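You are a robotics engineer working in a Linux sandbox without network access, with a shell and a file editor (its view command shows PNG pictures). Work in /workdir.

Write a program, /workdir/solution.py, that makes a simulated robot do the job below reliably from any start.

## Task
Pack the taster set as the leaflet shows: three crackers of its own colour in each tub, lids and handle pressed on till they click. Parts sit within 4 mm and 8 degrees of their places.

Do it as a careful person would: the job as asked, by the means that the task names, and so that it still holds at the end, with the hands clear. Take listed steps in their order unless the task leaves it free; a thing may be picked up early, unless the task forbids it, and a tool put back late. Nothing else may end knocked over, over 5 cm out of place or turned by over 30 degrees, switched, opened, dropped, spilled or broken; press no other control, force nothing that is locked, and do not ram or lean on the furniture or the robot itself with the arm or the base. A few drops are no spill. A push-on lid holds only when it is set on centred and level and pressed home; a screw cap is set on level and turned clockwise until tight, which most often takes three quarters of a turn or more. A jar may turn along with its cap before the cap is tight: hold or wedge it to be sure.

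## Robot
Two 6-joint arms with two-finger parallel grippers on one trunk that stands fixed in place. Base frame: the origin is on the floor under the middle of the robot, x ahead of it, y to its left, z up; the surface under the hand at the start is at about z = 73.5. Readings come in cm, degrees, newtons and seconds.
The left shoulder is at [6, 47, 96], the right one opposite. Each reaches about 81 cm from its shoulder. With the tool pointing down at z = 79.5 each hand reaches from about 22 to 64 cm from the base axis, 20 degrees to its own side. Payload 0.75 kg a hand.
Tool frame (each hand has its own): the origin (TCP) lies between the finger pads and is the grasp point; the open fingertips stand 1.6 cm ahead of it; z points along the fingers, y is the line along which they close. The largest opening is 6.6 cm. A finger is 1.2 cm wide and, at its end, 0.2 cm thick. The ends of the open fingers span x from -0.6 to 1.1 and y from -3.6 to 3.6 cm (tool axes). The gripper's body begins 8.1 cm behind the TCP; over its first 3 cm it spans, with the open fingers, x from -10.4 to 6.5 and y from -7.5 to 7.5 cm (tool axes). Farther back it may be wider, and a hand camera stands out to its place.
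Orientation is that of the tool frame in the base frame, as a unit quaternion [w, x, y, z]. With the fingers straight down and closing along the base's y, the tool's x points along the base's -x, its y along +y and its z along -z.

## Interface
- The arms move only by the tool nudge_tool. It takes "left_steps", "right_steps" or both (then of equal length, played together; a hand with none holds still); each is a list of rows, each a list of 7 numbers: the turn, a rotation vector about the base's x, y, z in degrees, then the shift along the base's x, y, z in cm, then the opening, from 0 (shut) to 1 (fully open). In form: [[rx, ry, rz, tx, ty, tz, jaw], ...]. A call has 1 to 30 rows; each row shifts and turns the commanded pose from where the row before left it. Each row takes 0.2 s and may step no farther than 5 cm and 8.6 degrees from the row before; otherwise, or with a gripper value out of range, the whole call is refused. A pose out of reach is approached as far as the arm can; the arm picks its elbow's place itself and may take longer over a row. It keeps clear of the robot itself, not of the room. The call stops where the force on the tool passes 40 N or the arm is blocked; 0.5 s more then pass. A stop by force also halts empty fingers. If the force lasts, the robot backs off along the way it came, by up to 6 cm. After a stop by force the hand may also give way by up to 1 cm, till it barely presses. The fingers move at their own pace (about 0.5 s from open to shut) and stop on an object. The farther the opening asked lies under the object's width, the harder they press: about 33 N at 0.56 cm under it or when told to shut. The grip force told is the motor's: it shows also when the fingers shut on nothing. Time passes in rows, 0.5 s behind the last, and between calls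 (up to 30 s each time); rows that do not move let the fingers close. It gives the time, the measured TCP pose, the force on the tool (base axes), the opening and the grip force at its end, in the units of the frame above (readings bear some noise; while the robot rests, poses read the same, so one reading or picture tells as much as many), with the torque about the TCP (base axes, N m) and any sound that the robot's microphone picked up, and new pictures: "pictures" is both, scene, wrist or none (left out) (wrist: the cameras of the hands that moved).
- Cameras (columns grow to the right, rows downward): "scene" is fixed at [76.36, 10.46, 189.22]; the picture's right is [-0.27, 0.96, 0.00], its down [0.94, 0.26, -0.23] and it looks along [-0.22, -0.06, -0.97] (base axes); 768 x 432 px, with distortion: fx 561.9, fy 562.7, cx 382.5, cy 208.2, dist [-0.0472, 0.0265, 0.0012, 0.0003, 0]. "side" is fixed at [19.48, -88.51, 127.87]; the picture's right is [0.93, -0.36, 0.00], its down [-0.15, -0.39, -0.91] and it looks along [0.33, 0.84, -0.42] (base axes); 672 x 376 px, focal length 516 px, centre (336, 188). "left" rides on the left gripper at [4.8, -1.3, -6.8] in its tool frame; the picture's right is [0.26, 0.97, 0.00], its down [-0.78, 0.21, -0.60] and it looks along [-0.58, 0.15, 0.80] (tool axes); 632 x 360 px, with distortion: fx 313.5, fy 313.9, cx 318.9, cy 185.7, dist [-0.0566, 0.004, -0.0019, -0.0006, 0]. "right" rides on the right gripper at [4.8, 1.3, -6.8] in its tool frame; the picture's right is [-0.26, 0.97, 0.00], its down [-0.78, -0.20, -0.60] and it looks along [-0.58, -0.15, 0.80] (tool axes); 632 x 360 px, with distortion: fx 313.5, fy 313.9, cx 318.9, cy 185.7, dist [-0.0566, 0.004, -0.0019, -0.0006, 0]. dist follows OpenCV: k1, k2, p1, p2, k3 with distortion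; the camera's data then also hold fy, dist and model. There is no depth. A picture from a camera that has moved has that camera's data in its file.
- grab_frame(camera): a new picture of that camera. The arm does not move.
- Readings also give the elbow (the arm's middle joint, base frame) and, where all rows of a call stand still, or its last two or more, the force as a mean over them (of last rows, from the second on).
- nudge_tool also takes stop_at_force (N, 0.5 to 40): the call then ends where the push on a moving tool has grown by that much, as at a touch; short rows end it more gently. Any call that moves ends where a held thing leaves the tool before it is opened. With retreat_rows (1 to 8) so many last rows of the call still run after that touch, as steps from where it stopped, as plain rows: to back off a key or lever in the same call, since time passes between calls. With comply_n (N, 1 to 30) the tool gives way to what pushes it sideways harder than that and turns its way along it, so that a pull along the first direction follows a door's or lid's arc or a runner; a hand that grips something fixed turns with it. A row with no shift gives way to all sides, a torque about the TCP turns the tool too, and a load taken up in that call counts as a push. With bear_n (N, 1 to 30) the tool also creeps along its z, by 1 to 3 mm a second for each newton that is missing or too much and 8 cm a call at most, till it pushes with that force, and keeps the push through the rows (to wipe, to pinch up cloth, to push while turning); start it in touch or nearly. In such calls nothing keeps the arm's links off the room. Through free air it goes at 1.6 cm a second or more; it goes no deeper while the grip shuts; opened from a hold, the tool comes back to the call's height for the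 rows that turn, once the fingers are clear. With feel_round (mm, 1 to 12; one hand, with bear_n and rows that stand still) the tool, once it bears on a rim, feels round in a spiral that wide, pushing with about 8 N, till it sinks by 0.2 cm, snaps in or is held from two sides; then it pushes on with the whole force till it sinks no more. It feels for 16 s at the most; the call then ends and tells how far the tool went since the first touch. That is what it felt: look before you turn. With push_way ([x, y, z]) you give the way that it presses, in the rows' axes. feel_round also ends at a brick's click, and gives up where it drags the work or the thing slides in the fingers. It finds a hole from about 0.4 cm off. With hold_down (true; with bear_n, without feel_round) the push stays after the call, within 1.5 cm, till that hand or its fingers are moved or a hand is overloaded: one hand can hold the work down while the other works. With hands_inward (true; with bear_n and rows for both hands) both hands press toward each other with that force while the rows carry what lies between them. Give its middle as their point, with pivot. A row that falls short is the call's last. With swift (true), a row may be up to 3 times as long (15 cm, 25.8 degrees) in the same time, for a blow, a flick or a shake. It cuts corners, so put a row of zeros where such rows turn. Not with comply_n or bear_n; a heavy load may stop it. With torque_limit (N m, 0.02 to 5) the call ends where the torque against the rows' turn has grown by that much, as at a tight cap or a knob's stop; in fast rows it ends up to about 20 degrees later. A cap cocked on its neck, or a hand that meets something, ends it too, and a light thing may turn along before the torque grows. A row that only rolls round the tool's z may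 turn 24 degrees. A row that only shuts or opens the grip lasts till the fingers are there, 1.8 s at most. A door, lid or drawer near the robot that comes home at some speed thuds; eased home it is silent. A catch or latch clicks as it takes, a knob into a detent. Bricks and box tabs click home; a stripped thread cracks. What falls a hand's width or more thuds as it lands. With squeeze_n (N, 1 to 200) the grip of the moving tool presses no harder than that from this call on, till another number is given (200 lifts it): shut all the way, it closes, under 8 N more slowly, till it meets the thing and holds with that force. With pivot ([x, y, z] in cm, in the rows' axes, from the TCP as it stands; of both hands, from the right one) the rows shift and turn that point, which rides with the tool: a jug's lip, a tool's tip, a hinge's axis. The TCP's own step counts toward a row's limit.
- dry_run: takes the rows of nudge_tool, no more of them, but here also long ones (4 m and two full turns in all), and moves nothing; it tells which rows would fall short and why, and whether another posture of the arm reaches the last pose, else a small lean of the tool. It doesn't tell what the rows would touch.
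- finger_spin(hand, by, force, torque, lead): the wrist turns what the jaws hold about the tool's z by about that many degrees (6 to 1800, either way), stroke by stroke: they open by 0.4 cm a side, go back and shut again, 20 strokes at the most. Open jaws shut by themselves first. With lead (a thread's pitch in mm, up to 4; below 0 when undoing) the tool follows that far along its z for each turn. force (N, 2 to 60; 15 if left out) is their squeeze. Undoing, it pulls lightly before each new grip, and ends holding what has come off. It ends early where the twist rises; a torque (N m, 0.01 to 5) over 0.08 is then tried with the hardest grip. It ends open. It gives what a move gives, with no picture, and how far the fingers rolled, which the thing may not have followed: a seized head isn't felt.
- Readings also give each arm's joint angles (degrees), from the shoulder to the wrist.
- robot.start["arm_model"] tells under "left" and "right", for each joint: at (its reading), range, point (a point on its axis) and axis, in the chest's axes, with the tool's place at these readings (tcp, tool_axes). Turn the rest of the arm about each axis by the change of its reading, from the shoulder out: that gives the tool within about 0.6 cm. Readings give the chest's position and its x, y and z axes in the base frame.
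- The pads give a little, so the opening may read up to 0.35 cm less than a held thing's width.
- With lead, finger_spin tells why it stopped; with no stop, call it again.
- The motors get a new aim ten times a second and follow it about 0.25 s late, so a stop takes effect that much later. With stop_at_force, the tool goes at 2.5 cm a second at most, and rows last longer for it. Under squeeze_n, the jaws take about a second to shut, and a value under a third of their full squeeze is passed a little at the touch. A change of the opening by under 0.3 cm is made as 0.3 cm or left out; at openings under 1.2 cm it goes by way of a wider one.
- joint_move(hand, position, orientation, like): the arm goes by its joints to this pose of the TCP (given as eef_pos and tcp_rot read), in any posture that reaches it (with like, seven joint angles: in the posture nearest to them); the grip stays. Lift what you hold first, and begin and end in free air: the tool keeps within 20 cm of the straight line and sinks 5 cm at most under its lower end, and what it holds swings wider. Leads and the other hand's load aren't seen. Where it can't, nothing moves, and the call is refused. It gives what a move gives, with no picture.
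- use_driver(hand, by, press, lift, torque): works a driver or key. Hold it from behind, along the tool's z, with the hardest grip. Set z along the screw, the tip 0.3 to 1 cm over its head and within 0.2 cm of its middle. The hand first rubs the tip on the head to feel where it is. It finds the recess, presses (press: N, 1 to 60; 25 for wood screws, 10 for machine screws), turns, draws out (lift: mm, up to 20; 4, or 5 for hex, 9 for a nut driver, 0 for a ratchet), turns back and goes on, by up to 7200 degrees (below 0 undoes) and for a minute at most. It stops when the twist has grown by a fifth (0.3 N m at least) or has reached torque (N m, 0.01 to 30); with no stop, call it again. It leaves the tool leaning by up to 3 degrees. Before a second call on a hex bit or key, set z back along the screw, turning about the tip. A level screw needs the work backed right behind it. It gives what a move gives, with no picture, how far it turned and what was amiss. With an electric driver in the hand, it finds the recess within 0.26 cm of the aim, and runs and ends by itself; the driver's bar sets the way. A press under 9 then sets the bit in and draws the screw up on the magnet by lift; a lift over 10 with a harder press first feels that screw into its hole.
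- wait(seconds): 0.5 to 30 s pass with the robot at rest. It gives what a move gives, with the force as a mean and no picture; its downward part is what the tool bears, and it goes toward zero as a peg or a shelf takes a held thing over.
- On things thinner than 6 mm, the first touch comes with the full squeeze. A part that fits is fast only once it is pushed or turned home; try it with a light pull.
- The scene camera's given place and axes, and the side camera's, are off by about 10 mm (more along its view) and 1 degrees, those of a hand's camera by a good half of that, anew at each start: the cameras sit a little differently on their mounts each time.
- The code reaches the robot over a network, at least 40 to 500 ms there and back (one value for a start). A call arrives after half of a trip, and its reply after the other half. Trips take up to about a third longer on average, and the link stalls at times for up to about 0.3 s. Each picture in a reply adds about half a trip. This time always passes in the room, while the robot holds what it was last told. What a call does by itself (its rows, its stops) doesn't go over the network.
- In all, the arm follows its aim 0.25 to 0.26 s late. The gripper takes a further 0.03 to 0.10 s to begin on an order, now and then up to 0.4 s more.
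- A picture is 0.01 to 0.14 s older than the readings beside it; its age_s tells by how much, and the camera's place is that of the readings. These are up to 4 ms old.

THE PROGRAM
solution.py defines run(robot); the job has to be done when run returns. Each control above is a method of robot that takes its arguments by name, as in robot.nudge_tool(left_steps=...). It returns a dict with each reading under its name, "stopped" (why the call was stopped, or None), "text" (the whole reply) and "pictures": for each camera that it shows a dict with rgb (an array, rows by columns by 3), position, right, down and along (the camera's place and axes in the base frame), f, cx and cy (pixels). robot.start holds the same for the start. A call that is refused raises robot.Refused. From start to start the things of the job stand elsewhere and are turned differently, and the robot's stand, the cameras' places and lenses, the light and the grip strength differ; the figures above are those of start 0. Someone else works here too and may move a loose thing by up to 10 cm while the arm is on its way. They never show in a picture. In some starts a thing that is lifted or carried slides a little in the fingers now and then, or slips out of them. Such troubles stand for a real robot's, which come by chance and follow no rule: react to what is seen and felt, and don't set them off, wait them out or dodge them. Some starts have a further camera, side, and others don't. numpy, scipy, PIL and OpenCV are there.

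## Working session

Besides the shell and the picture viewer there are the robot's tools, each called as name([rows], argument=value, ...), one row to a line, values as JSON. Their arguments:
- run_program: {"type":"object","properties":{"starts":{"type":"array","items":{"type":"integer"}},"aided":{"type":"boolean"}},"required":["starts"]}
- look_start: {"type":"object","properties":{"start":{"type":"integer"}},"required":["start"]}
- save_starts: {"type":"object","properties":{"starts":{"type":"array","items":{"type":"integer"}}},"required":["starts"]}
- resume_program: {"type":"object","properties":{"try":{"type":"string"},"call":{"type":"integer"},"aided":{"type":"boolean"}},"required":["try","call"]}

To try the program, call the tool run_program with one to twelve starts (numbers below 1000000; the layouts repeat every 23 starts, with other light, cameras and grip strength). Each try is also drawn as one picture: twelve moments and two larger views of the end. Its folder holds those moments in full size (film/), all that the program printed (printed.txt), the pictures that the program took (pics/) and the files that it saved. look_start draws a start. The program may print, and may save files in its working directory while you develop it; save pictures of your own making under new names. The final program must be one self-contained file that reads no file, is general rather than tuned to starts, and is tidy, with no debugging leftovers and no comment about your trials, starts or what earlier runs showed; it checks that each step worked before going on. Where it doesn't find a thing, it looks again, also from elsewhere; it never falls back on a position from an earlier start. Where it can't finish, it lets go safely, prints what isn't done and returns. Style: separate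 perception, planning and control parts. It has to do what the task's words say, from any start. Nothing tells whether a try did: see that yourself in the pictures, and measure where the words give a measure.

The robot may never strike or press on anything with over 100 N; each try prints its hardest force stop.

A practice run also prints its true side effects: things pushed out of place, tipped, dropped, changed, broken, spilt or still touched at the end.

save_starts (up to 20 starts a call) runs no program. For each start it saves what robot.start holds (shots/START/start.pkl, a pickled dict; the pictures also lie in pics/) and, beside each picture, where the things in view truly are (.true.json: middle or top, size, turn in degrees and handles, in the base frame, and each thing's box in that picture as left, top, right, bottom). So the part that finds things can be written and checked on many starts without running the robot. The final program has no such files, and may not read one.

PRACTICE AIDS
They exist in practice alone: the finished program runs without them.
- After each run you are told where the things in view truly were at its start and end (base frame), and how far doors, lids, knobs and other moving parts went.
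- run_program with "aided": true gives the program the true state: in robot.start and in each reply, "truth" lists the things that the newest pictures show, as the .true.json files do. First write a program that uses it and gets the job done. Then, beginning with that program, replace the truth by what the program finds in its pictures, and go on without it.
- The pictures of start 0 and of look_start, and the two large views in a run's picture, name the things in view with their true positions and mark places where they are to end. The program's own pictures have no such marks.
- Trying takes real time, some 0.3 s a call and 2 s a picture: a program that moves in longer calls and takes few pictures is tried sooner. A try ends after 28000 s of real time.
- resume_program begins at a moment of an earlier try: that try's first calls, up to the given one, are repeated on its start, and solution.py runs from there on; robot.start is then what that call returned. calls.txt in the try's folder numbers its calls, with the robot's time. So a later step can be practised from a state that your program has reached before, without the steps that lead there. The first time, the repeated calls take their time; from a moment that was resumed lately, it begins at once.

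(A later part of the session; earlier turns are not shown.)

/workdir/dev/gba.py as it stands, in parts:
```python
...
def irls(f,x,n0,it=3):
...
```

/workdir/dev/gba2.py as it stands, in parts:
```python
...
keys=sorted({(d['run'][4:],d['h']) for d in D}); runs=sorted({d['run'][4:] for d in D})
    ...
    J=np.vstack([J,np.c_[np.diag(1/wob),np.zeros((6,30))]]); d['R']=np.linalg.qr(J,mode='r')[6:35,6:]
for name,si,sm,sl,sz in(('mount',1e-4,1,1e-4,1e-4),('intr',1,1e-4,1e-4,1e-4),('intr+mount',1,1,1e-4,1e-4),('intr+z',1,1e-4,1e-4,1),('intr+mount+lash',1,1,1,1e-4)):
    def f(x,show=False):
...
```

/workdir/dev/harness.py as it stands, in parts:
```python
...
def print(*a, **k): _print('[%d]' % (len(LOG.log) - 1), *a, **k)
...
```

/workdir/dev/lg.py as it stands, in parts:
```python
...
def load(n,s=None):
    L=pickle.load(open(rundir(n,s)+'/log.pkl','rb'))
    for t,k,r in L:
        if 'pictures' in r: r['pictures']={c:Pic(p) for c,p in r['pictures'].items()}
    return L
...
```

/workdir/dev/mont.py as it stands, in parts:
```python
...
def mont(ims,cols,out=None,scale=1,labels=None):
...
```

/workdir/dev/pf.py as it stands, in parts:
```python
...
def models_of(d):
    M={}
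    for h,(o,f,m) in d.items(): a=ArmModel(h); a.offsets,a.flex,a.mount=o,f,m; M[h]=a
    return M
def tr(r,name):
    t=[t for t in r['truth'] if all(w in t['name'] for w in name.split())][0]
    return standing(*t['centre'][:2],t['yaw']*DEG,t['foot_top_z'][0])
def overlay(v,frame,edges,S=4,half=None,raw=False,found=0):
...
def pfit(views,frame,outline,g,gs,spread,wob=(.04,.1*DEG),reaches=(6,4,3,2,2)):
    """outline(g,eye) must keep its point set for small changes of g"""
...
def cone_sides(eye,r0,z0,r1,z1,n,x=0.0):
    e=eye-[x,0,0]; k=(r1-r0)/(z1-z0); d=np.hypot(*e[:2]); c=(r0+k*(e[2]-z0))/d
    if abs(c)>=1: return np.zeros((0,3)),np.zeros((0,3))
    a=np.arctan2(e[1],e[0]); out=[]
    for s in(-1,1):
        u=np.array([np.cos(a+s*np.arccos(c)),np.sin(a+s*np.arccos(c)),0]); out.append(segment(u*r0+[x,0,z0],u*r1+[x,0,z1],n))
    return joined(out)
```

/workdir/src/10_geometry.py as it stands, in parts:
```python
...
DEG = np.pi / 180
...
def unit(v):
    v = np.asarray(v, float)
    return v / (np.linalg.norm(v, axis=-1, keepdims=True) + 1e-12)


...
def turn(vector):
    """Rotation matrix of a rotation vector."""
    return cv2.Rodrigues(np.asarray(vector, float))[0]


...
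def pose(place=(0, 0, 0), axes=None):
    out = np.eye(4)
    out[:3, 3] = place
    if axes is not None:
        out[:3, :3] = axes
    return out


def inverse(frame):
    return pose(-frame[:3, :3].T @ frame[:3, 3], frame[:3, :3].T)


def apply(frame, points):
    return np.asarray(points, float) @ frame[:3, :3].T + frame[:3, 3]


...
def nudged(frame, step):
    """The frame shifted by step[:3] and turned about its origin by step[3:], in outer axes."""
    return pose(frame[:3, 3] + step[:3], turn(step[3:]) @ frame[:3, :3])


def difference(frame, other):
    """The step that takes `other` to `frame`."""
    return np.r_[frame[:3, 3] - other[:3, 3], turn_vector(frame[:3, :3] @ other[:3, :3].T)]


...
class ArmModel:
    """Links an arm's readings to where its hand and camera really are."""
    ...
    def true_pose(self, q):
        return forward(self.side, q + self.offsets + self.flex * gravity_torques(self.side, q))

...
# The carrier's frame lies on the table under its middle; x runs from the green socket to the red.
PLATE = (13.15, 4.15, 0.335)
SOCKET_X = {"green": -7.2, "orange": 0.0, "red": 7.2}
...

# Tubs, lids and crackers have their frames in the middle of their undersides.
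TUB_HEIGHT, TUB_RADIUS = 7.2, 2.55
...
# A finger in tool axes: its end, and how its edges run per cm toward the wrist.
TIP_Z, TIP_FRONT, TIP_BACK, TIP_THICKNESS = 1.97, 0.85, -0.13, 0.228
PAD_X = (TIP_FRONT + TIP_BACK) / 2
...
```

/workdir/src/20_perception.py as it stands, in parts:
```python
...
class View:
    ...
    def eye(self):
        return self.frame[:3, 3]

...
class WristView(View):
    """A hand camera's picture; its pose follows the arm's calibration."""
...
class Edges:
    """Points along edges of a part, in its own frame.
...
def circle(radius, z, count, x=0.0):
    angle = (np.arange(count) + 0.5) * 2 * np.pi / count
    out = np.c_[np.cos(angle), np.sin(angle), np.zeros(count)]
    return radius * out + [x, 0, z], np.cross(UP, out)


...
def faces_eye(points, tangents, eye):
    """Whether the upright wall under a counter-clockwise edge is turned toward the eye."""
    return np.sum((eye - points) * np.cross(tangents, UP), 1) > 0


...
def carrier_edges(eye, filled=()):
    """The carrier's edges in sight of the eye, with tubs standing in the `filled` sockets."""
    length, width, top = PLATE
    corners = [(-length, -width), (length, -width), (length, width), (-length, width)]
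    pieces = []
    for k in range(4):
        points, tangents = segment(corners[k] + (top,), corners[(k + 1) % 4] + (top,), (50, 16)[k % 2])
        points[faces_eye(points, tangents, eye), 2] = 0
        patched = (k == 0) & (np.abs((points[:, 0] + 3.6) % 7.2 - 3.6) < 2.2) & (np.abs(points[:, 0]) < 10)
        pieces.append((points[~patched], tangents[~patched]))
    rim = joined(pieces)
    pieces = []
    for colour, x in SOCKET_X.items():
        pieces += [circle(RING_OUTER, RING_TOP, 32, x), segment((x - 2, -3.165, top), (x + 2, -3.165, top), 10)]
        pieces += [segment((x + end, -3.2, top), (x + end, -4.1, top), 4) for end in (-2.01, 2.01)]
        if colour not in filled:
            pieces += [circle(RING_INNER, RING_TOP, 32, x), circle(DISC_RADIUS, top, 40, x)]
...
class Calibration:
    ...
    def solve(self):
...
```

View /workdir/v/a.png

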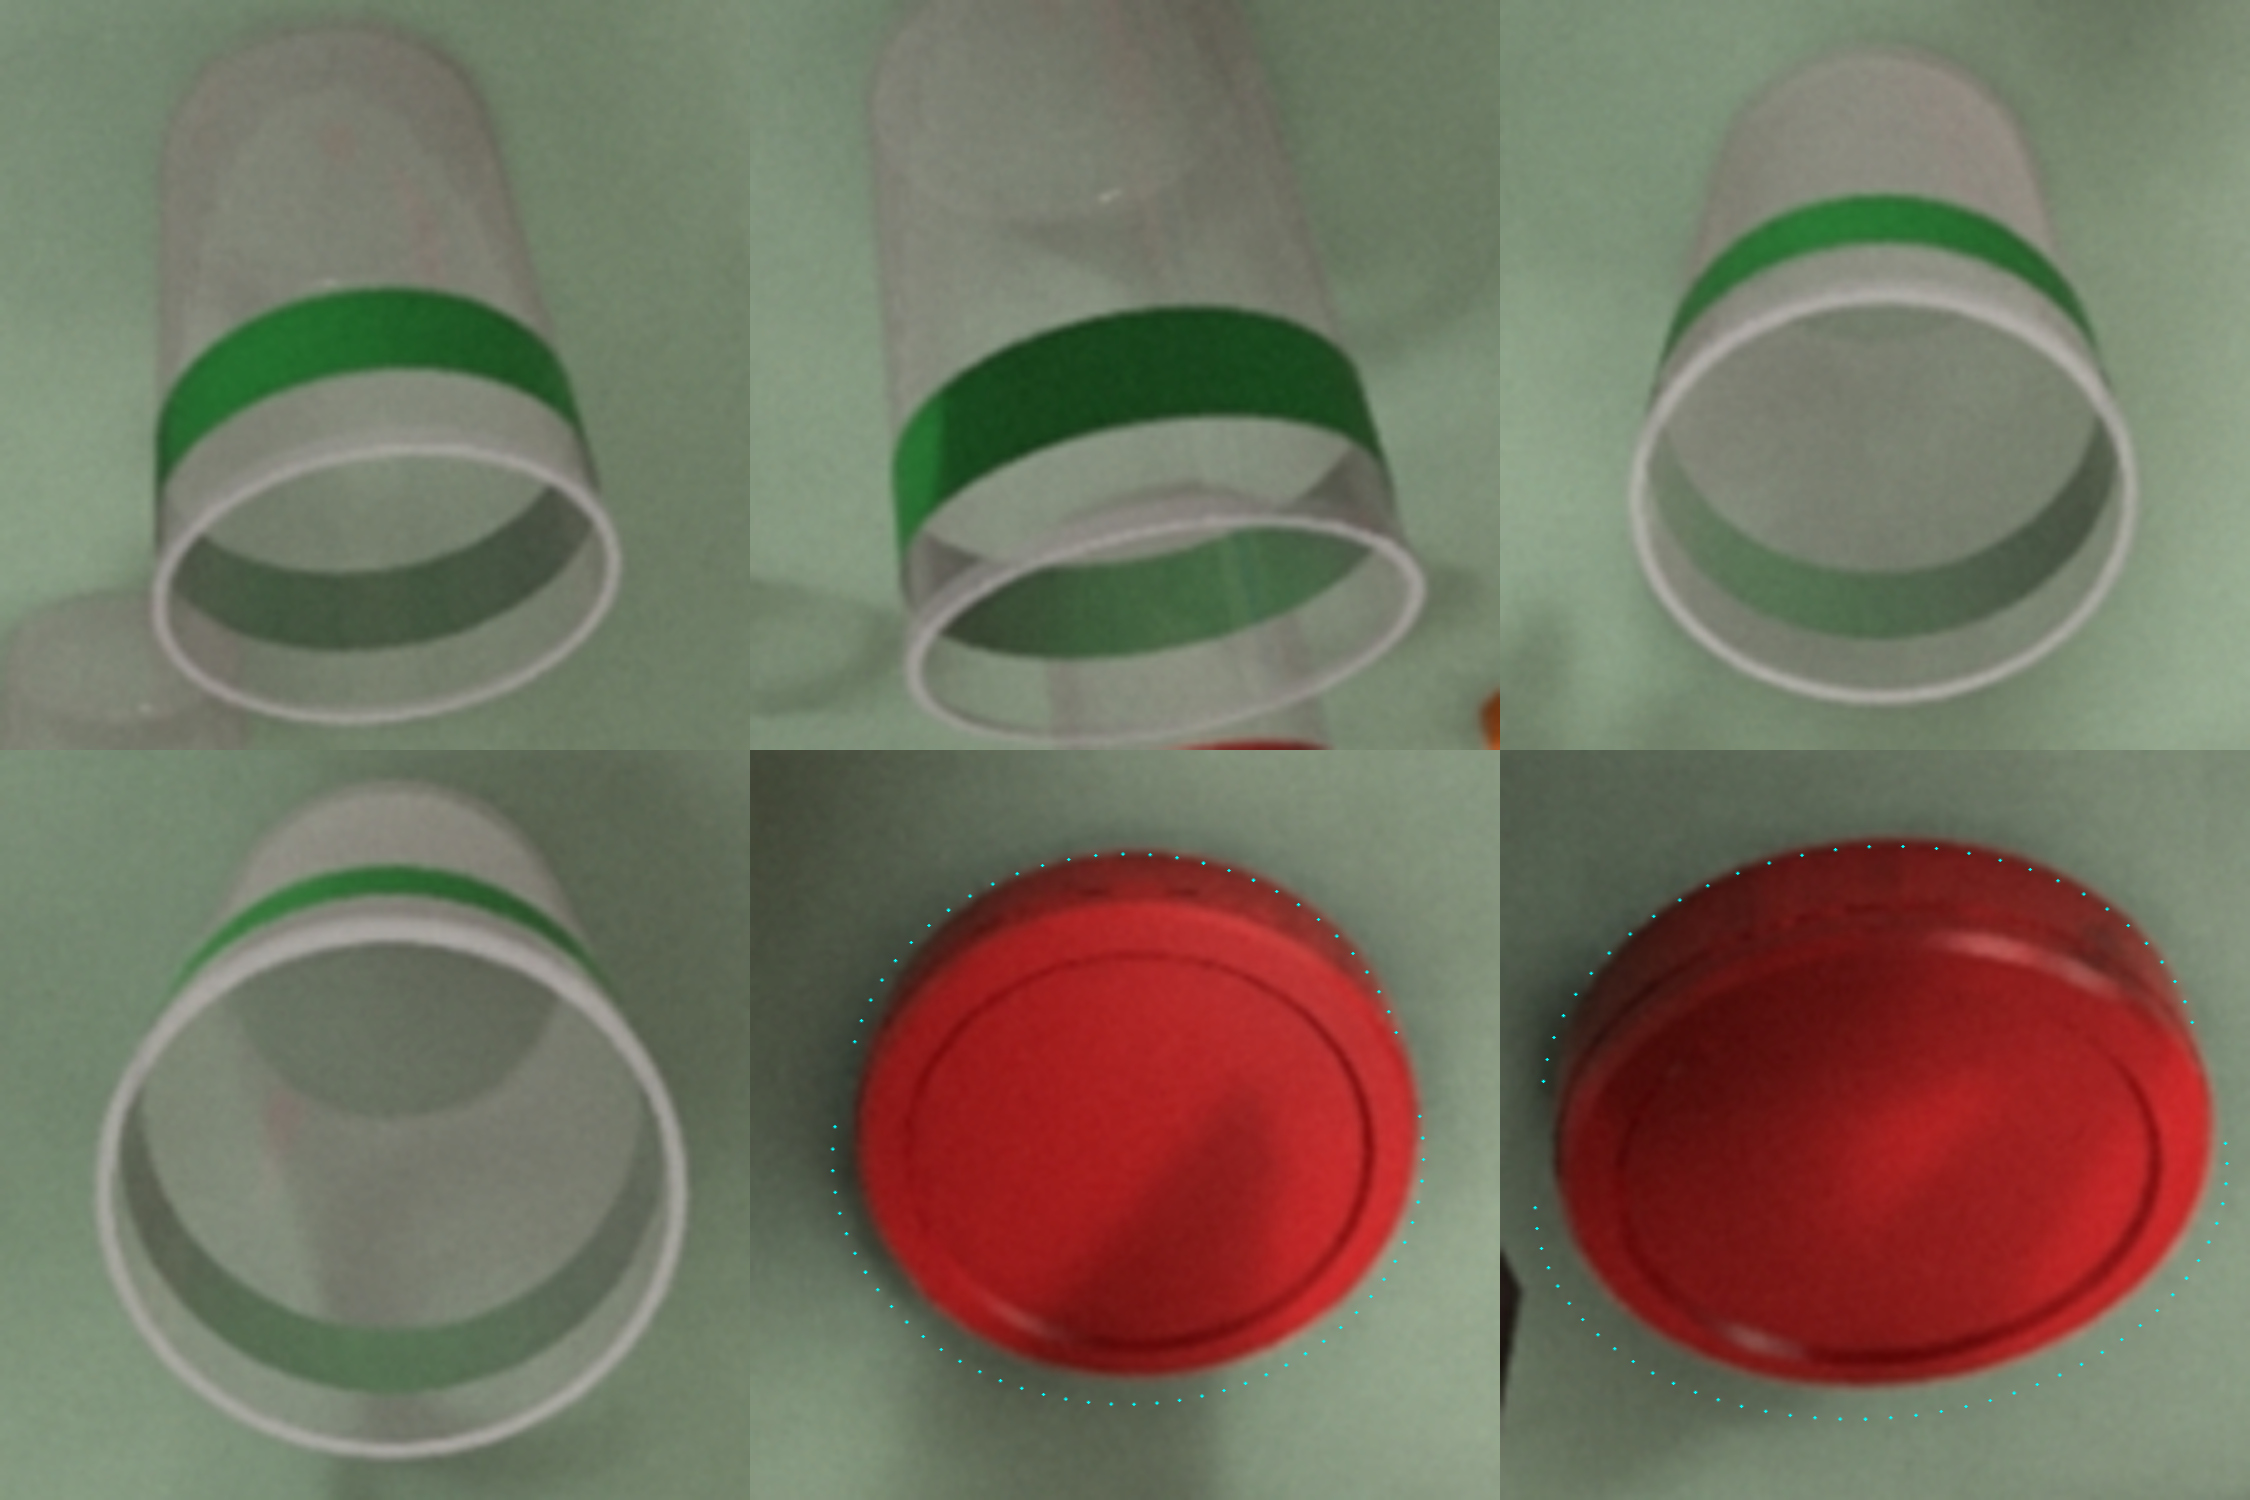

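```bash
cd /workdir; cat > dev/t4.py <<'E'
from pf import *
L=load(11); M=models_of(pickle.load(open('dev/m11.pkl','rb')))
V=[WristView(L[j][2],M['right']) for j in range(16,21)]; T=tr(L[16][2],'green tub')
def near(c,eye,f=1):
    k=faces_eye(*circle(2.45,0,len(c[0])),eye); k=k if f>0 else ~k; return c[0][k],c[1][k]
def out(g,eye):
    rr,zr,rb,zb0,zb1,rb1,r0,z0,rf=g
    return [Edges(*circle(rr,zr,72),tint='clear',width=.12),Edges(*near(circle(rb,zb0,72),eye),tint='green',inside=(0,0,zb0+1000)),Edges(*near(circle(rb1,zb1,72),eye),tint='green',inside=(0,0,-1000)),
       Edges(*near(circle(r0,z0,72),eye),tint='clear',inside=(0,0,3)),Edges(*cone_sides(eye,r0,0.4,rf,4,12),tint='clear',inside=(0,0,2))]
def fix(E):
    return E
import types
_fe=find_edges
g,F=pfit(V,T,lambda g,eye:[ (setattr(e,'inside',np.array([0,0,np.clip(e.inside[2],-20,20)])) or e) for e in out(g,eye)],[2.45,7.15,2.4,4.7,5.9,2.4,2.25,0.05,2.35],[.2,.2,.2,.5,.5,.2,.2,.1,.2],np.r_[1,1,.03,1e-4,1e-4,1e-4],reaches=(10,8,6,4,3,2,2))
ims=[overlay(v,f,out(g,apply(inverse(f),v.eye)),4,80) for v,f in zip(V[1:],F[1:])]
V=[WristView(L[j][2],M['right']) for j in range(23,27)]; T=tr(L[24][2],'red lid')
def out(g,eye):
    r0,z0,r1,z1=g
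    return [Edges(*near(circle(r0,z0,72),eye),tint='red',inside=(0,0,.6)),Edges(*near(circle(r1,z1,72),eye,-1),tint='red',inside=(0,0,.6))]
g,F=pfit(V,T,out,[2.75,0,2.7,1.1],[.2,.01,.2,.3],np.r_[1,1,.03,1e-4,1e-4,1e-4],reaches=(10,8,6,4,3,2,2))
ims+=[overlay(v,f,out(g,apply(inverse(f),v.eye)),4,80) for v,f in zip(V[2:],F[2:])]
mont(ims,3,'v/a.png',1,['']*6)
print([t for t in L[24][2]['truth'] if 'red taster' in t['name']])
E
python dev/t4.py
```

```text
n 811 med 0.14 g [2.486, 6.778, 2.43, 4.586, 5.741, 2.488, 2.134, -0.13, 2.266] +- [0.01 0.04 0.02 0.05 0.05 0.02 0.02 0.06 0.02] D [-0.    0.11 -0.03  0.    0.   -0.  ]
[[ 0.06  0.03  0.04 -0.    0.01  0.  ]
 [ 0.05 -0.    0.01  0.01  0.05 -0.  ]
 [-0.07  0.04 -0.11 -0.01  0.03  0.  ]
 [ 0.01 -0.03 -0.    0.04 -0.01  0.  ]
 [-0.04 -0.04  0.01  0.04 -0.04 -0.  ]]
n 260 med 0.15 g [2.831, -0.005, 2.764, 1.01] +- [0.02 0.01 0.01 0.04] D [-0.11 -0.   -0.04  0.   -0.    0.  ]
[[-0.09  0.08 -0.01  0.   -0.01  0.  ]
 [ 0.04 -0.03 -0.    0.01 -0.01  0.  ]
 [-0.   -0.01 -0.01 -0.   -0.   -0.  ]
 [ 0.04 -0.04 -0.05  0.02 -0.01  0.  ]]
[{'name': 'red taster tub', 'centre': [54.5, -26.7, 77.1], 'size': [5.1, 5.1, 7.2], 'yaw': 42.0, 'tilt': 0, 'foot_top_z': [73.5, 80.7]}, {'name': 'red taster lid', 'centre': [45.6, -9.9, 74.1], 'size': [5.8, 5.8, 1.2], 'yaw': -35.0, 'tilt': 0, 'foot_top_z': [73.5, 74.6]}]
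```

View /workdir/v/a.png

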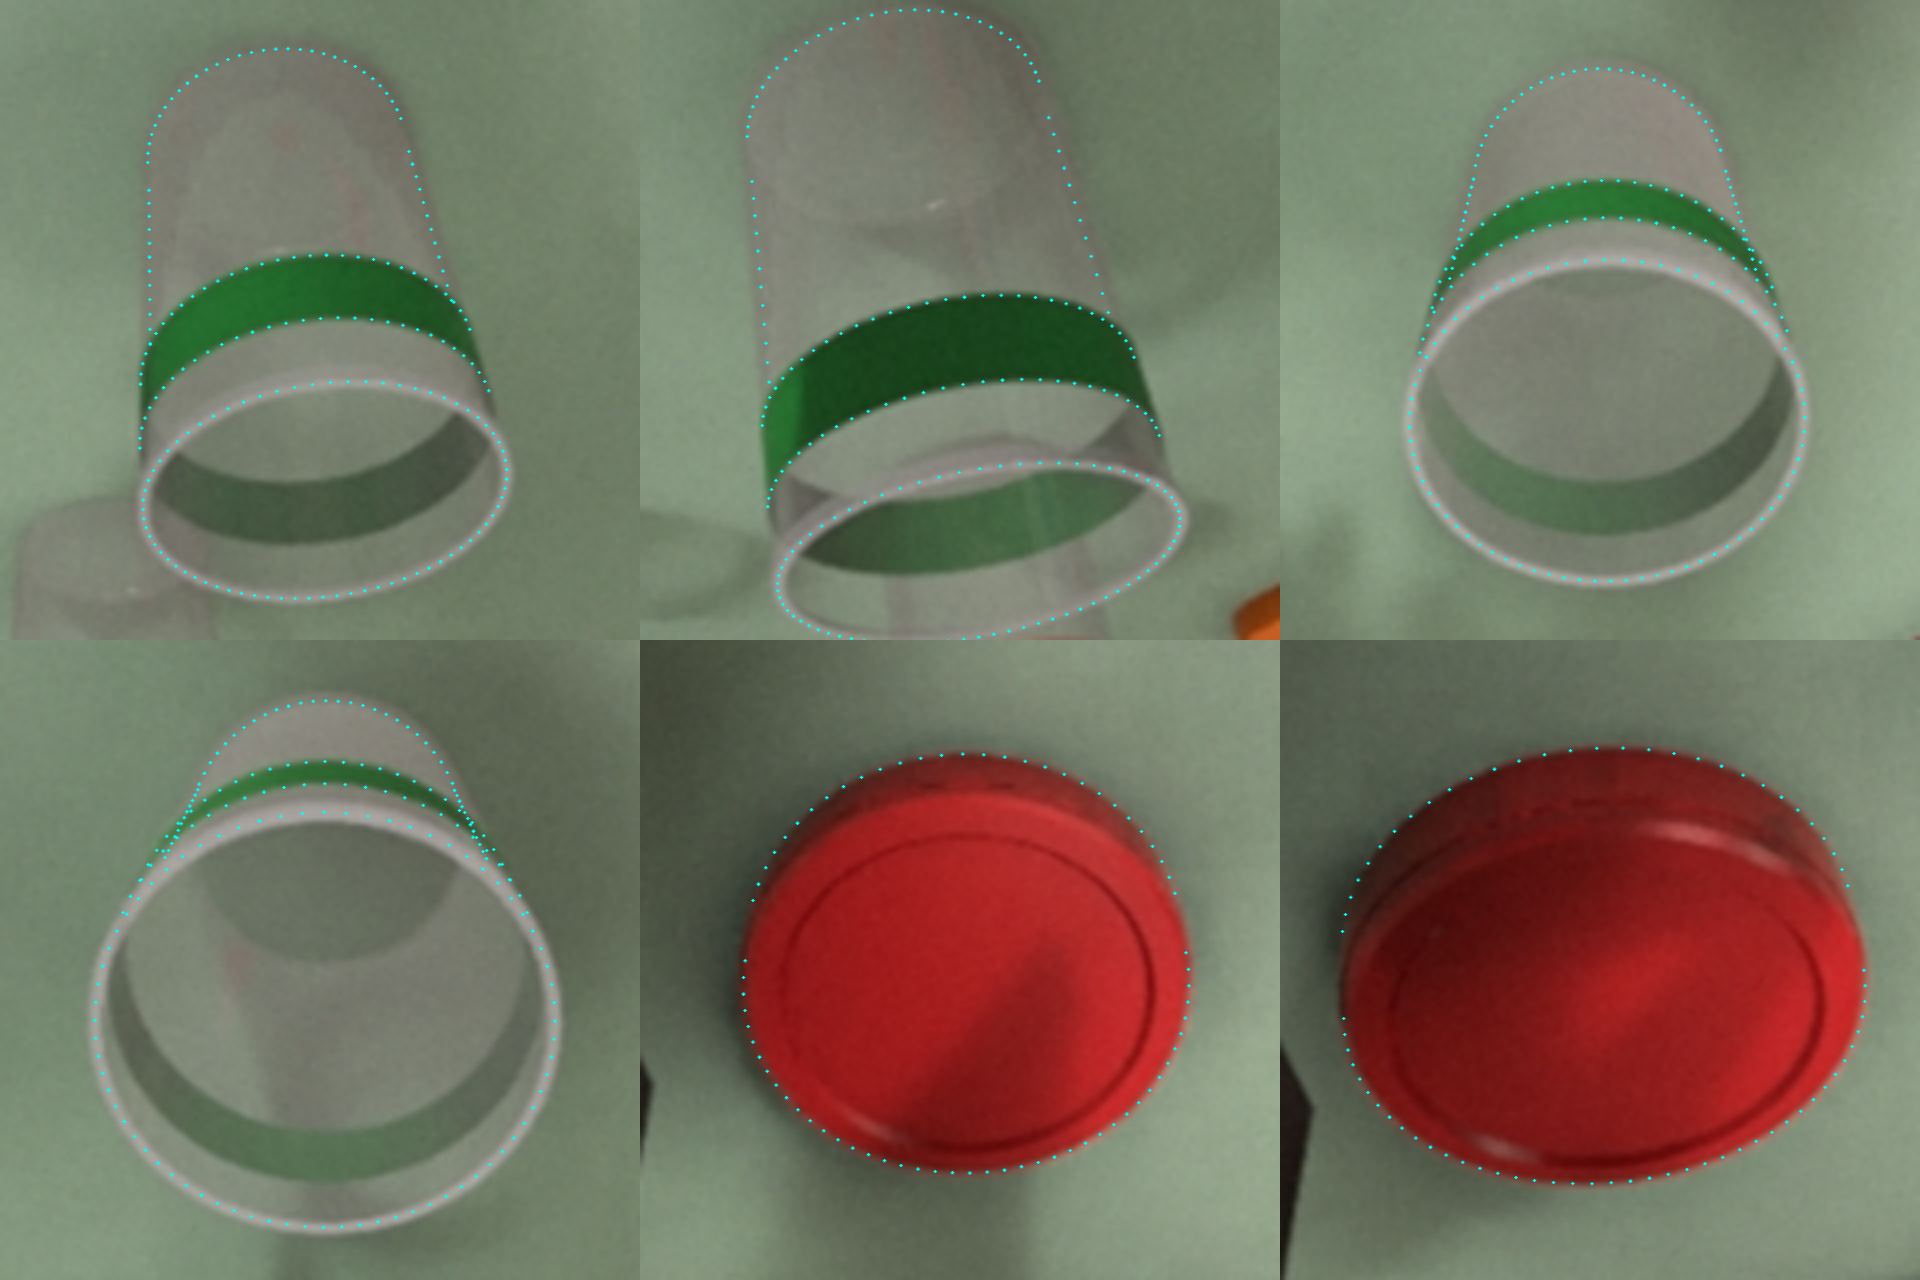

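```bash
cd /workdir; python - <<'E'
import json,glob
for s in (0,1,2,3,15,19,20):
    t=json.load(open(glob.glob(f'shots/{s}/pics/*scene.true.json')[0]))['things']
    print(s,[(x['name'][-12:],x['size'],x.get('foot_top_z'),x['centre'][2]) for x in t if 'carrier' in x['name'] or 'red taster' in x['name']],[ (x['size'],x['foot_top_z']) for x in t if 'cracker' in x['name']][:1])
E
cat dev/carba.py | head -40
```

```text
0 [(' tub carrier', [26.4, 8.4, 2.5], [73.5, 76.0], 74.7), ('d taster tub', [5.1, 5.1, 7.2], [73.5, 80.7], 77.1), ('d taster lid', [5.8, 5.8, 1.2], [73.5, 74.6], 74.1)] [([3.0, 3.0, 1.6], [73.9, 75.5])]
1 [(' tub carrier', [26.4, 8.4, 2.5], [73.5, 76.0], 74.7), ('d taster tub', [5.1, 5.1, 7.2], [73.5, 80.7], 77.1), ('d taster lid', [5.8, 5.8, 1.2], [73.5, 74.6], 74.1)] [([3.0, 3.0, 1.6], [73.9, 75.5])]
2 [(' tub carrier', [26.4, 8.4, 2.5], [73.5, 76.0], 74.7), ('d taster tub', [5.1, 5.1, 7.2], [73.5, 80.7], 77.1), ('d taster lid', [5.8, 5.8, 1.2], [73.5, 74.6], 74.1)] [([3.0, 3.0, 1.6], [73.9, 75.5])]
3 [(' tub carrier', [26.4, 8.4, 2.5], [73.5, 76.0], 74.7), ('d taster tub', [5.1, 5.1, 7.2], [73.5, 80.7], 77.1), ('d taster lid', [5.8, 5.8, 1.2], [73.5, 74.6], 74.1)] [([3.0, 3.0, 1.6], [73.9, 75.5])]
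15 [(' tub carrier', [26.4, 8.4, 2.5], [73.5, 76.0], 74.7), ('d taster tub', [5.1, 5.1, 7.2], [73.5, 80.7], 77.1), ('d taster lid', [5.8, 5.8, 1.2], [73.5, 74.6], 74.1)] [([3.0, 3.0, 1.6], [73.9, 75.5])]
19 [(' tub carrier', [26.4, 8.4, 2.5], [73.5, 76.0], 74.7), ('d taster tub', [5.1, 5.1, 7.2], [73.5, 80.7], 77.1), ('d taster lid', [5.8, 5.8, 1.2], [73.5, 74.6], 74.1)] [([3.0, 3.0, 1.6], [73.9, 75.5])]
20 [(' tub carrier', [26.4, 8.4, 2.5], [73.5, 76.0], 74.7), ('d taster tub', [5.1, 5.1, 7.2], [73.5, 80.7], 77.1), ('d taster lid', [5.8, 5.8, 1.2], [73.5, 74.6], 74.1)] [([3.0, 3.0, 1.6], [73.9, 75.5])]
import sys; sys.path.insert(0,'/workdir/dev')
from carfit import *
from scipy.sparse import lil_matrix
import json
V=[]
for f in('005_start15','005_start19','004_start20'):
    L=pickle.load(open(f'/workdir/runs/{f}/log.pkl','rb')); vs=views(L,['cal','car'])
    for v in vs: v.run=f
    V+=vs
g=dict(G0); g['bx']=11.5
for v in V: coarse(v,g); v.q=fitview(v,g)
A=V
V=[v for v in V if v.q[0]>225 and v.q[1]<.42 and np.linalg.norm(v.p-v.p0)<2]
print(len(V))
free=[n for n in NAMES if n not in('L','py1')]
for it,k in enumerate((4,3,3,2,2,2)):
    M=[measure(v,g,k) for v in V]
    def f(x):
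        gg=dict(g); gg.update({n:g[n]+x[j] for j,n in enumerate(free)}); _,P,_=model(gg); y=x[len(free):].reshape(-1,6)
        Rs=rotv(y[:,:3])
        return np.concatenate([w*((v.proj(P[i],R@v.R,v.p+z[3:])-q)*n).sum(1) for v,(i,q,n,w),z,R in zip(V,M,y,Rs)])
    N=sum(len(m[0]) for m in M); S=lil_matrix((N,len(free)+6*len(V))); S[:,:len(free)]=1; a=0
    for j,m in enumerate(M): S[a:a+len(m[0]),len(free)+6*j:len(free)+6*j+6]=1; a+=len(m[0])
    r=least_squares(f,np.zeros(S.shape[1]),jac_sparsity=S,loss='cauchy',f_scale=k/4,x_scale='jac',max_nfev=12); x=r.x
    g.update({n:g[n]+x[j] for j,n in enumerate(free)})
    for v,z in zip(V,x[len(free):].reshape(-1,6)): v.R=rotv(z[:3])@v.R; v.p=v.p+z[3:]
    print({n:round(float(g[n]),3) for n in g},np.median(abs(r.fun)))
json.dump(g,open('/workdir/dev/car.json','w'))
kind,P,_=model(g)
ks=np.concatenate([kind[m[0]] for m in M])
for k in set(ks): print(k,(ks==k).sum(),np.median(r.fun[ks==k]),np.median(abs(r.fun[ks==k])))
out=[]
for v in A:
    v.R,v.p=v.R0,v.p0; coarse(v,g); v.q=fitview(v,g,(10,7,7,5,3,3,2,2))
    out.append(dict(run=v.run,hand=v.hand,j=v.j,q=v.q,R=v.Rc@v.R,p=v.Rc@v.p+v.pc,R0=v.Rc@v.R0,p0=v.Rc@v.p0+v.pc,reply={k:x for k,x in v.reply.items() if k!='pictures'}))
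pickle.dump(out,open('/workdir/dev/poses.pkl','wb'))
v=[v for v in A if v.run=='004_start20']
mont([draw(v[2],g,4)[:1000,800:2200],draw(v[4],g,4)[:800,500:1900]],1,'/workdir/v/a.png')
```

```bash
cd /workdir; cat > dev/gba3.py <<'E'
import sys; sys.path.insert(0,'/workdir/dev')
src=open('dev/gba2.py').read().split("for name,si,sm")[0]; exec(src)
# gba2.pkl holds mounts in the old gauge (tip at 1.6)
for name,sm,sz,sp in(('z+scale',1e-4,1,.2),('all',1,1,.2),('z',1e-4,1,1e-4)):
    si=1e-4
    def f(x,show=False):
        g=x[:15]; mm=x[15:21]; fl=x[21:27]; pc=x[27:33].reshape(-1,3); A=x[40:].reshape(-1,26); o=[];e=[]
        for d in D:
            a=A[keys.index((d['run'][4:],d['h']))]; m=ArmModel(d['h']); m.offsets=a[:6]*DEG; m.flex=(fl+a[6:12])*DEG
            p=pc[runs.index(d['run'][4:])]; c=nudged(d['c'],np.r_[p[:2],x[39],0,0,p[2]*DEG]); s=1 if d['h']=='left' else -1
            cor=pose(mm[:3]*[1,s,1]+a[20:23],turn((mm[3:]*[s,1,s]+a[23:26])*DEG))
            dd=difference(c,m.true_pose(d['q'])@cor@d['mount']@d['seen']); o.append(d['R']@np.r_[dd,g,a[12:20],1]); e.append(dd)
        if show: return np.array(o),np.array(e),A,pc
        sgs=np.full(15,.4); sgs[13]=sp; sgs[14]=1e-3
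        return np.r_[np.concatenate(o),g/sgs,mm/np.r_[.2,.03,.2,.3,.2,.2]/sm,fl/[1e-3,.3,.3,1,1,1e-3],(pc/[.1,.1,.3]).ravel(),x[33:39]*1e3,x[39]/sz,(A/np.r_[2,2,2,3,3,3,1e-3,.04,.08,.3,.3,1e-3,np.array([1,.3,3,3,1,.5,.1,.1])*si,[.03]*3,[.1]*3]).ravel()]
    x=irls(f,np.zeros(40+26*len(keys)),29*len(D)); o,e,A,pc=f(x,1)
    print(name,'cost',np.sum(np.log1p((f(x)/2)**2)*4).round(),'rms',o[:,:6].std(0),'mean',o[:,:6].mean(0),'rest',o[:,6:].std()); print('  ',dict(zip(names,(g0+x[:15]).round(3).tolist())),'\n   mount',x[15:21],'flex',x[21:27],'z',x[39]); print(A[:,:6],pc.ravel(),sep='\n')
E
time python dev/gba3.py
```

```text
93
z+scale cost 1526.0 rms [1.5  1.53 1.26 1.43 1.71 1.37] mean [ 0.11  0.   -0.02  0.26  0.33  0.16] rest 0.6325678522522503
   {'L': 13.141, 'W': 4.144, 'T': 0.334, 'ro': 2.877, 'ri': 2.41, 'h': 2.022, 'disc': 2.001, 'bx': 11.339, 'bo': 0.891, 'bi': 0.487, 'bh': 2.262, 'px': 2.003, 'py': 3.162, 'pitch': 7.198, 'zb': -0.0} 
   mount [ 0.  0.  0.  0. -0. -0.] flex [ 0.   -0.01  0.02 -0.04 -0.06 -0.  ] z 0.6564863383732101
[[-1.28  0.28 -0.63  3.94  0.84 -0.39]
 [ 0.9   0.19 -0.13 -2.16  0.08  2.49]
 [-0.63 -0.5   0.43  1.56 -1.96 -1.01]
 [-0.17  0.03 -0.26  0.22  0.18 -1.96]]
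[-0.04  0.12  0.57  0.28  0.04 -0.6 ]
all cost 1454.0 rms [1.37 1.59 1.19 1.39 1.66 1.37] mean [0.1  0.1  0.01 0.17 0.38 0.15] rest 0.6297697543000885
   {'L': 13.207, 'W': 4.165, 'T': 0.337, 'ro': 2.892, 'ri': 2.422, 'h': 2.032, 'disc': 2.011, 'bx': 11.397, 'bo': 0.895, 'bi': 0.489, 'bh': 2.273, 'px': 2.014, 'py': 3.179, 'pitch': 7.235, 'zb': -0.0} 
   mount [ 0.22 -0.01  0.07  0.15 -0.26 -0.01] flex [ 0.   -0.01 -0.02  0.11  0.04 -0.  ] z 0.3571366124136772
[[-1.29  0.46 -0.53  3.95  0.76 -0.41]
 [ 0.9   0.29  0.07 -2.15 -0.02  2.49]
 [-0.66 -0.35  0.56  1.55 -2.   -1.05]
 [-0.15  0.1  -0.05  0.24  0.11 -1.98]]
[-0.06  0.11  0.57  0.23  0.04 -0.57]
z cost 1525.0 rms [1.49 1.53 1.26 1.43 1.71 1.37] mean [ 0.11  0.01 -0.01  0.26  0.33  0.16] rest 0.6325182826821537
   {'L': 13.145, 'W': 4.145, 'T': 0.334, 'ro': 2.878, 'ri': 2.41, 'h': 2.023, 'disc': 2.002, 'bx': 11.343, 'bo': 0.891, 'bi': 0.487, 'bh': 2.262, 'px': 2.004, 'py': 3.163, 'pitch': 7.2, 'zb': -0.0} 
   mount [ 0.  0.  0.  0. -0. -0.] flex [ 0.   -0.01  0.02 -0.03 -0.05 -0.  ] z 0.6481079475737614
[[-1.27  0.28 -0.62  3.94  0.83 -0.39]
 [ 0.9   0.19 -0.12 -2.16  0.08  2.49]
 [-0.63 -0.49  0.43  1.56 -1.96 -1.01]
 [-0.17  0.03 -0.25  0.22  0.17 -1.96]]
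[-0.04  0.12  0.58  0.28  0.04 -0.6 ]
real	0m19.297s
user	0m20.583s
sys	0m0.076s
```

```bash
cd /workdir; python - <<'E'
p='src/10_geometry.py'; s=open(p).read()
a=s.index("PLATE = ("); b=s.index("# Tubs, lids and crackers have")
s=s[:a]+'''PLATE = (13.2, 4.165, 0.57)
PLATE_FOOT = 0.23
SOCKET_X = {"green": -7.235, "orange": 0.0, "red": 7.235}
RING_OUTER, RING_INNER, RING_TOP = 2.892, 2.422, 2.262
DISC_RADIUS = 2.01
BOSS_X, BOSS_OUTER, BOSS_INNER, BOSS_TOP = 11.4, 0.895, 0.49, 2.5

'''+s[b:]
s=s.replace("1.97, 0.85, -0.13, 0.228","1.7, 0.87, -0.11, 0.228")
open(p,'w').write(s)
p='src/20_perception.py'; s=open(p).read()
s=s.replace("-3.165","-3.18").replace("eye), 2] = 0\n","eye), 2] = PLATE_FOOT\n")
open(p,'w').write(s)
E
python dev/t3.py; python dev/t4.py
```

```text
left [ 4.88 -1.14 -6.57  0.13  0.11  0.17 -0.09 -0.03 -0.15] [0.56 0.36 0.44 0.56 0.36 0.43 0.37 0.27 0.37] [ 4.75 -1.26 -6.74] [0.02 0.01 0.02]
right [ 4.92  1.37 -6.82  0.18  0.11 -0.13 -0.01 -0.03  0.05] [0.4  0.37 0.64 0.47 0.39 0.72 0.34 0.28 0.36] [ 4.74  1.26 -6.68] [0.14 0.04 0.16]
[0.5  0.73 0.36 0.4  0.45 0.43] [-0.    0.01  0.14  0.33  0.27 -0.03] 10
car err [-0.01  0.32  0.    0.    0.    0.65]
left [-1.21  0.3  -0.18  3.99  0.66 -0.33] [ 0.   -0.01 -0.03  0.07  0.1  -0.  ]
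right [ 0.96  0.61 -0.22 -2.07 -0.27  2.43] [ 0.   -0.02 -0.06 -0.33  0.1  -0.  ]
[0.85 0.67 0.57 0.67 0.52 0.39] [-0.    0.01  0.09  0.24  0.23  0.12] 41
car err [-0.03  0.19  0.    0.    0.    0.47]
left [-1.3   0.6  -0.43  3.99  0.73 -0.3 ] [ 0.   -0.02 -0.04 -0.28  0.09 -0.  ]
right [ 0.98  0.58 -0.03 -2.17 -0.    2.62] [ 0.   -0.01 -0.15 -0.14  0.14 -0.  ]
[0.72 0.38 0.5  0.74 0.49 0.29] [-0.03  0.02  0.11  0.11  0.31  0.08] 10
car err [-0.15  0.17  0.    0.    0.    0.43]
left [-1.39  0.5  -0.34  3.94  0.8  -0.31] [ 0.   -0.01 -0.05 -0.16  0.07 -0.  ]
right [ 1.13  0.54 -0.13 -2.28  0.    2.94] [ 0.   -0.02 -0.06 -0.12 -0.14 -0.  ]
[1.56 1.66 0.98 0.95 1.12 0.87] [ 0.   -0.01  0.13 -0.55 -0.11 -0.11] 42
car err [ 0.34 -0.08  0.    0.    0.   -0.65]
left [-0.7  -0.1   0.49  1.59 -2.03 -1.06] [ 0.   -0.02  0.01 -0.31  0.    0.  ]
right [-0.19  0.12  0.06  0.16  0.24 -1.94] [ 0.   -0.01 -0.1   0.01 -0.21  0.  ]
[0.69 0.85 0.59 0.91 1.28 1.23] [ 0.01  0.1   0.1  -0.65 -0.16 -0.24] 10
car err [ 0.33 -0.04  0.    0.    0.   -0.8 ]
left [-0.56 -0.25  0.77  1.47 -2.06 -0.74] [ 0.   -0.01 -0.02 -0.18 -0.48 -0.  ]
right [-0.08  0.29 -0.58  0.03  0.45 -1.67] [ 0.   -0.   -0.04 -0.34  0.21  0.  ]
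n 816 med 0.13 g [2.511, 6.98, 2.452, 4.762, 5.926, 2.509, 2.149, -0.013, 2.284] +- [0.01 0.04 0.02 0.05 0.05 0.02 0.02 0.06 0.02] D [ 0.1   0.16 -0.01  0.    0.   -0.  ]
[[ 0.06  0.03  0.03 -0.    0.01  0.  ]
 [ 0.04 -0.01  0.01  0.01  0.03  0.  ]
 [-0.06  0.02 -0.06 -0.    0.02  0.  ]
 [-0.   -0.01 -0.    0.03 -0.01 -0.  ]
 [-0.04 -0.03  0.01  0.03 -0.02 -0.  ]]
n 260 med 0.1 g [2.845, -0.002, 2.804, 1.102] +- [0.02 0.01 0.01 0.04] D [-0.04  0.12 -0.02  0.   -0.    0.  ]
[[-0.05  0.05 -0.02 -0.   -0.    0.  ]
 [ 0.04 -0.01 -0.    0.   -0.   -0.  ]
 [-0.01 -0.01 -0.    0.   -0.    0.  ]
 [ 0.02 -0.02 -0.01  0.02 -0.01  0.  ]]
[{'name': 'red taster tub', 'centre': [54.5, -26.7, 77.1], 'size': [5.1, 5.1, 7.2], 'yaw': 42.0, 'tilt': 0, 'foot_top_z': [73.5, 80.7]}, {'name': 'red taster lid', 'centre': [45.6, -9.9, 74.1], 'size': [5.8, 5.8, 1.2], 'yaw': -35.0, 'tilt': 0, 'foot_top_z': [73.5, 74.6]}]
```

```bash
cd /workdir; cat >> dev/pf.py <<'E'
def ray(v,px):
    n=cv2.undistortPoints(np.array([[px]],float),np.array([[v.focal[0],0,v.centre[0]],[0,v.focal[1],v.centre[1]],[0,0,1]]),v.lens)[0,0]
    return v.frame[:3,:3]@unit(np.r_[n,1])
def tri(obs):
    A=0;b=0
    for v,px in obs:
        d=ray(v,px); P=np.eye(3)-np.outer(d,d); A=A+P; b=b+P@v.eye
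    return np.linalg.solve(A,b)
def tube(c,r,eye):
    p,t=c; to=eye-p; to=to-t*np.sum(to*t,1)[:,None]; d=np.linalg.norm(to,axis=1)[:,None]; to=to/d; s=np.cross(t,to)
    return [(p+r*(r/d*to+k*np.sqrt(1-(r/d)**2)*s),t) for k in(-1,1)]
E
cat > dev/t5.py <<'E'
from pf import *
L=load(11); M=models_of(pickle.load(open('dev/m11.pkl','rb')))
V={j:WristView(L[j][2],M['right' if j<32 else 'left']) for j in (28,29,30,31,33,34,35,36)}
a=tri([(V[30],(197,124)),(V[31],(188,50)),(V[35],(208,107)),(V[36],(259,141))]); b=tri([(V[31],(381,137)),(V[35],(447,130)),(V[36],(466,57)),(V[29],(420,87))]); print(a,b,np.linalg.norm(a-b))
def crop(j,x,y,w,h,S): return cv2.resize(V[j].rgb[y:y+h,x:x+w,::-1].astype(np.uint8),None,fx=S,fy=S,interpolation=cv2.INTER_CUBIC)
mont([crop(31,140,0,280,230,3.4),crop(36,230,0,280,230,3.4),crop(35,170,50,310,210,3),crop(34,190,40,280,200,3.4)],2,'v/a.png',1,['']*4)
E
python dev/t5.py
```

```text
[67.38 -8.51 75.12] [67.48 15.37 75.04] 23.8832440907017
```

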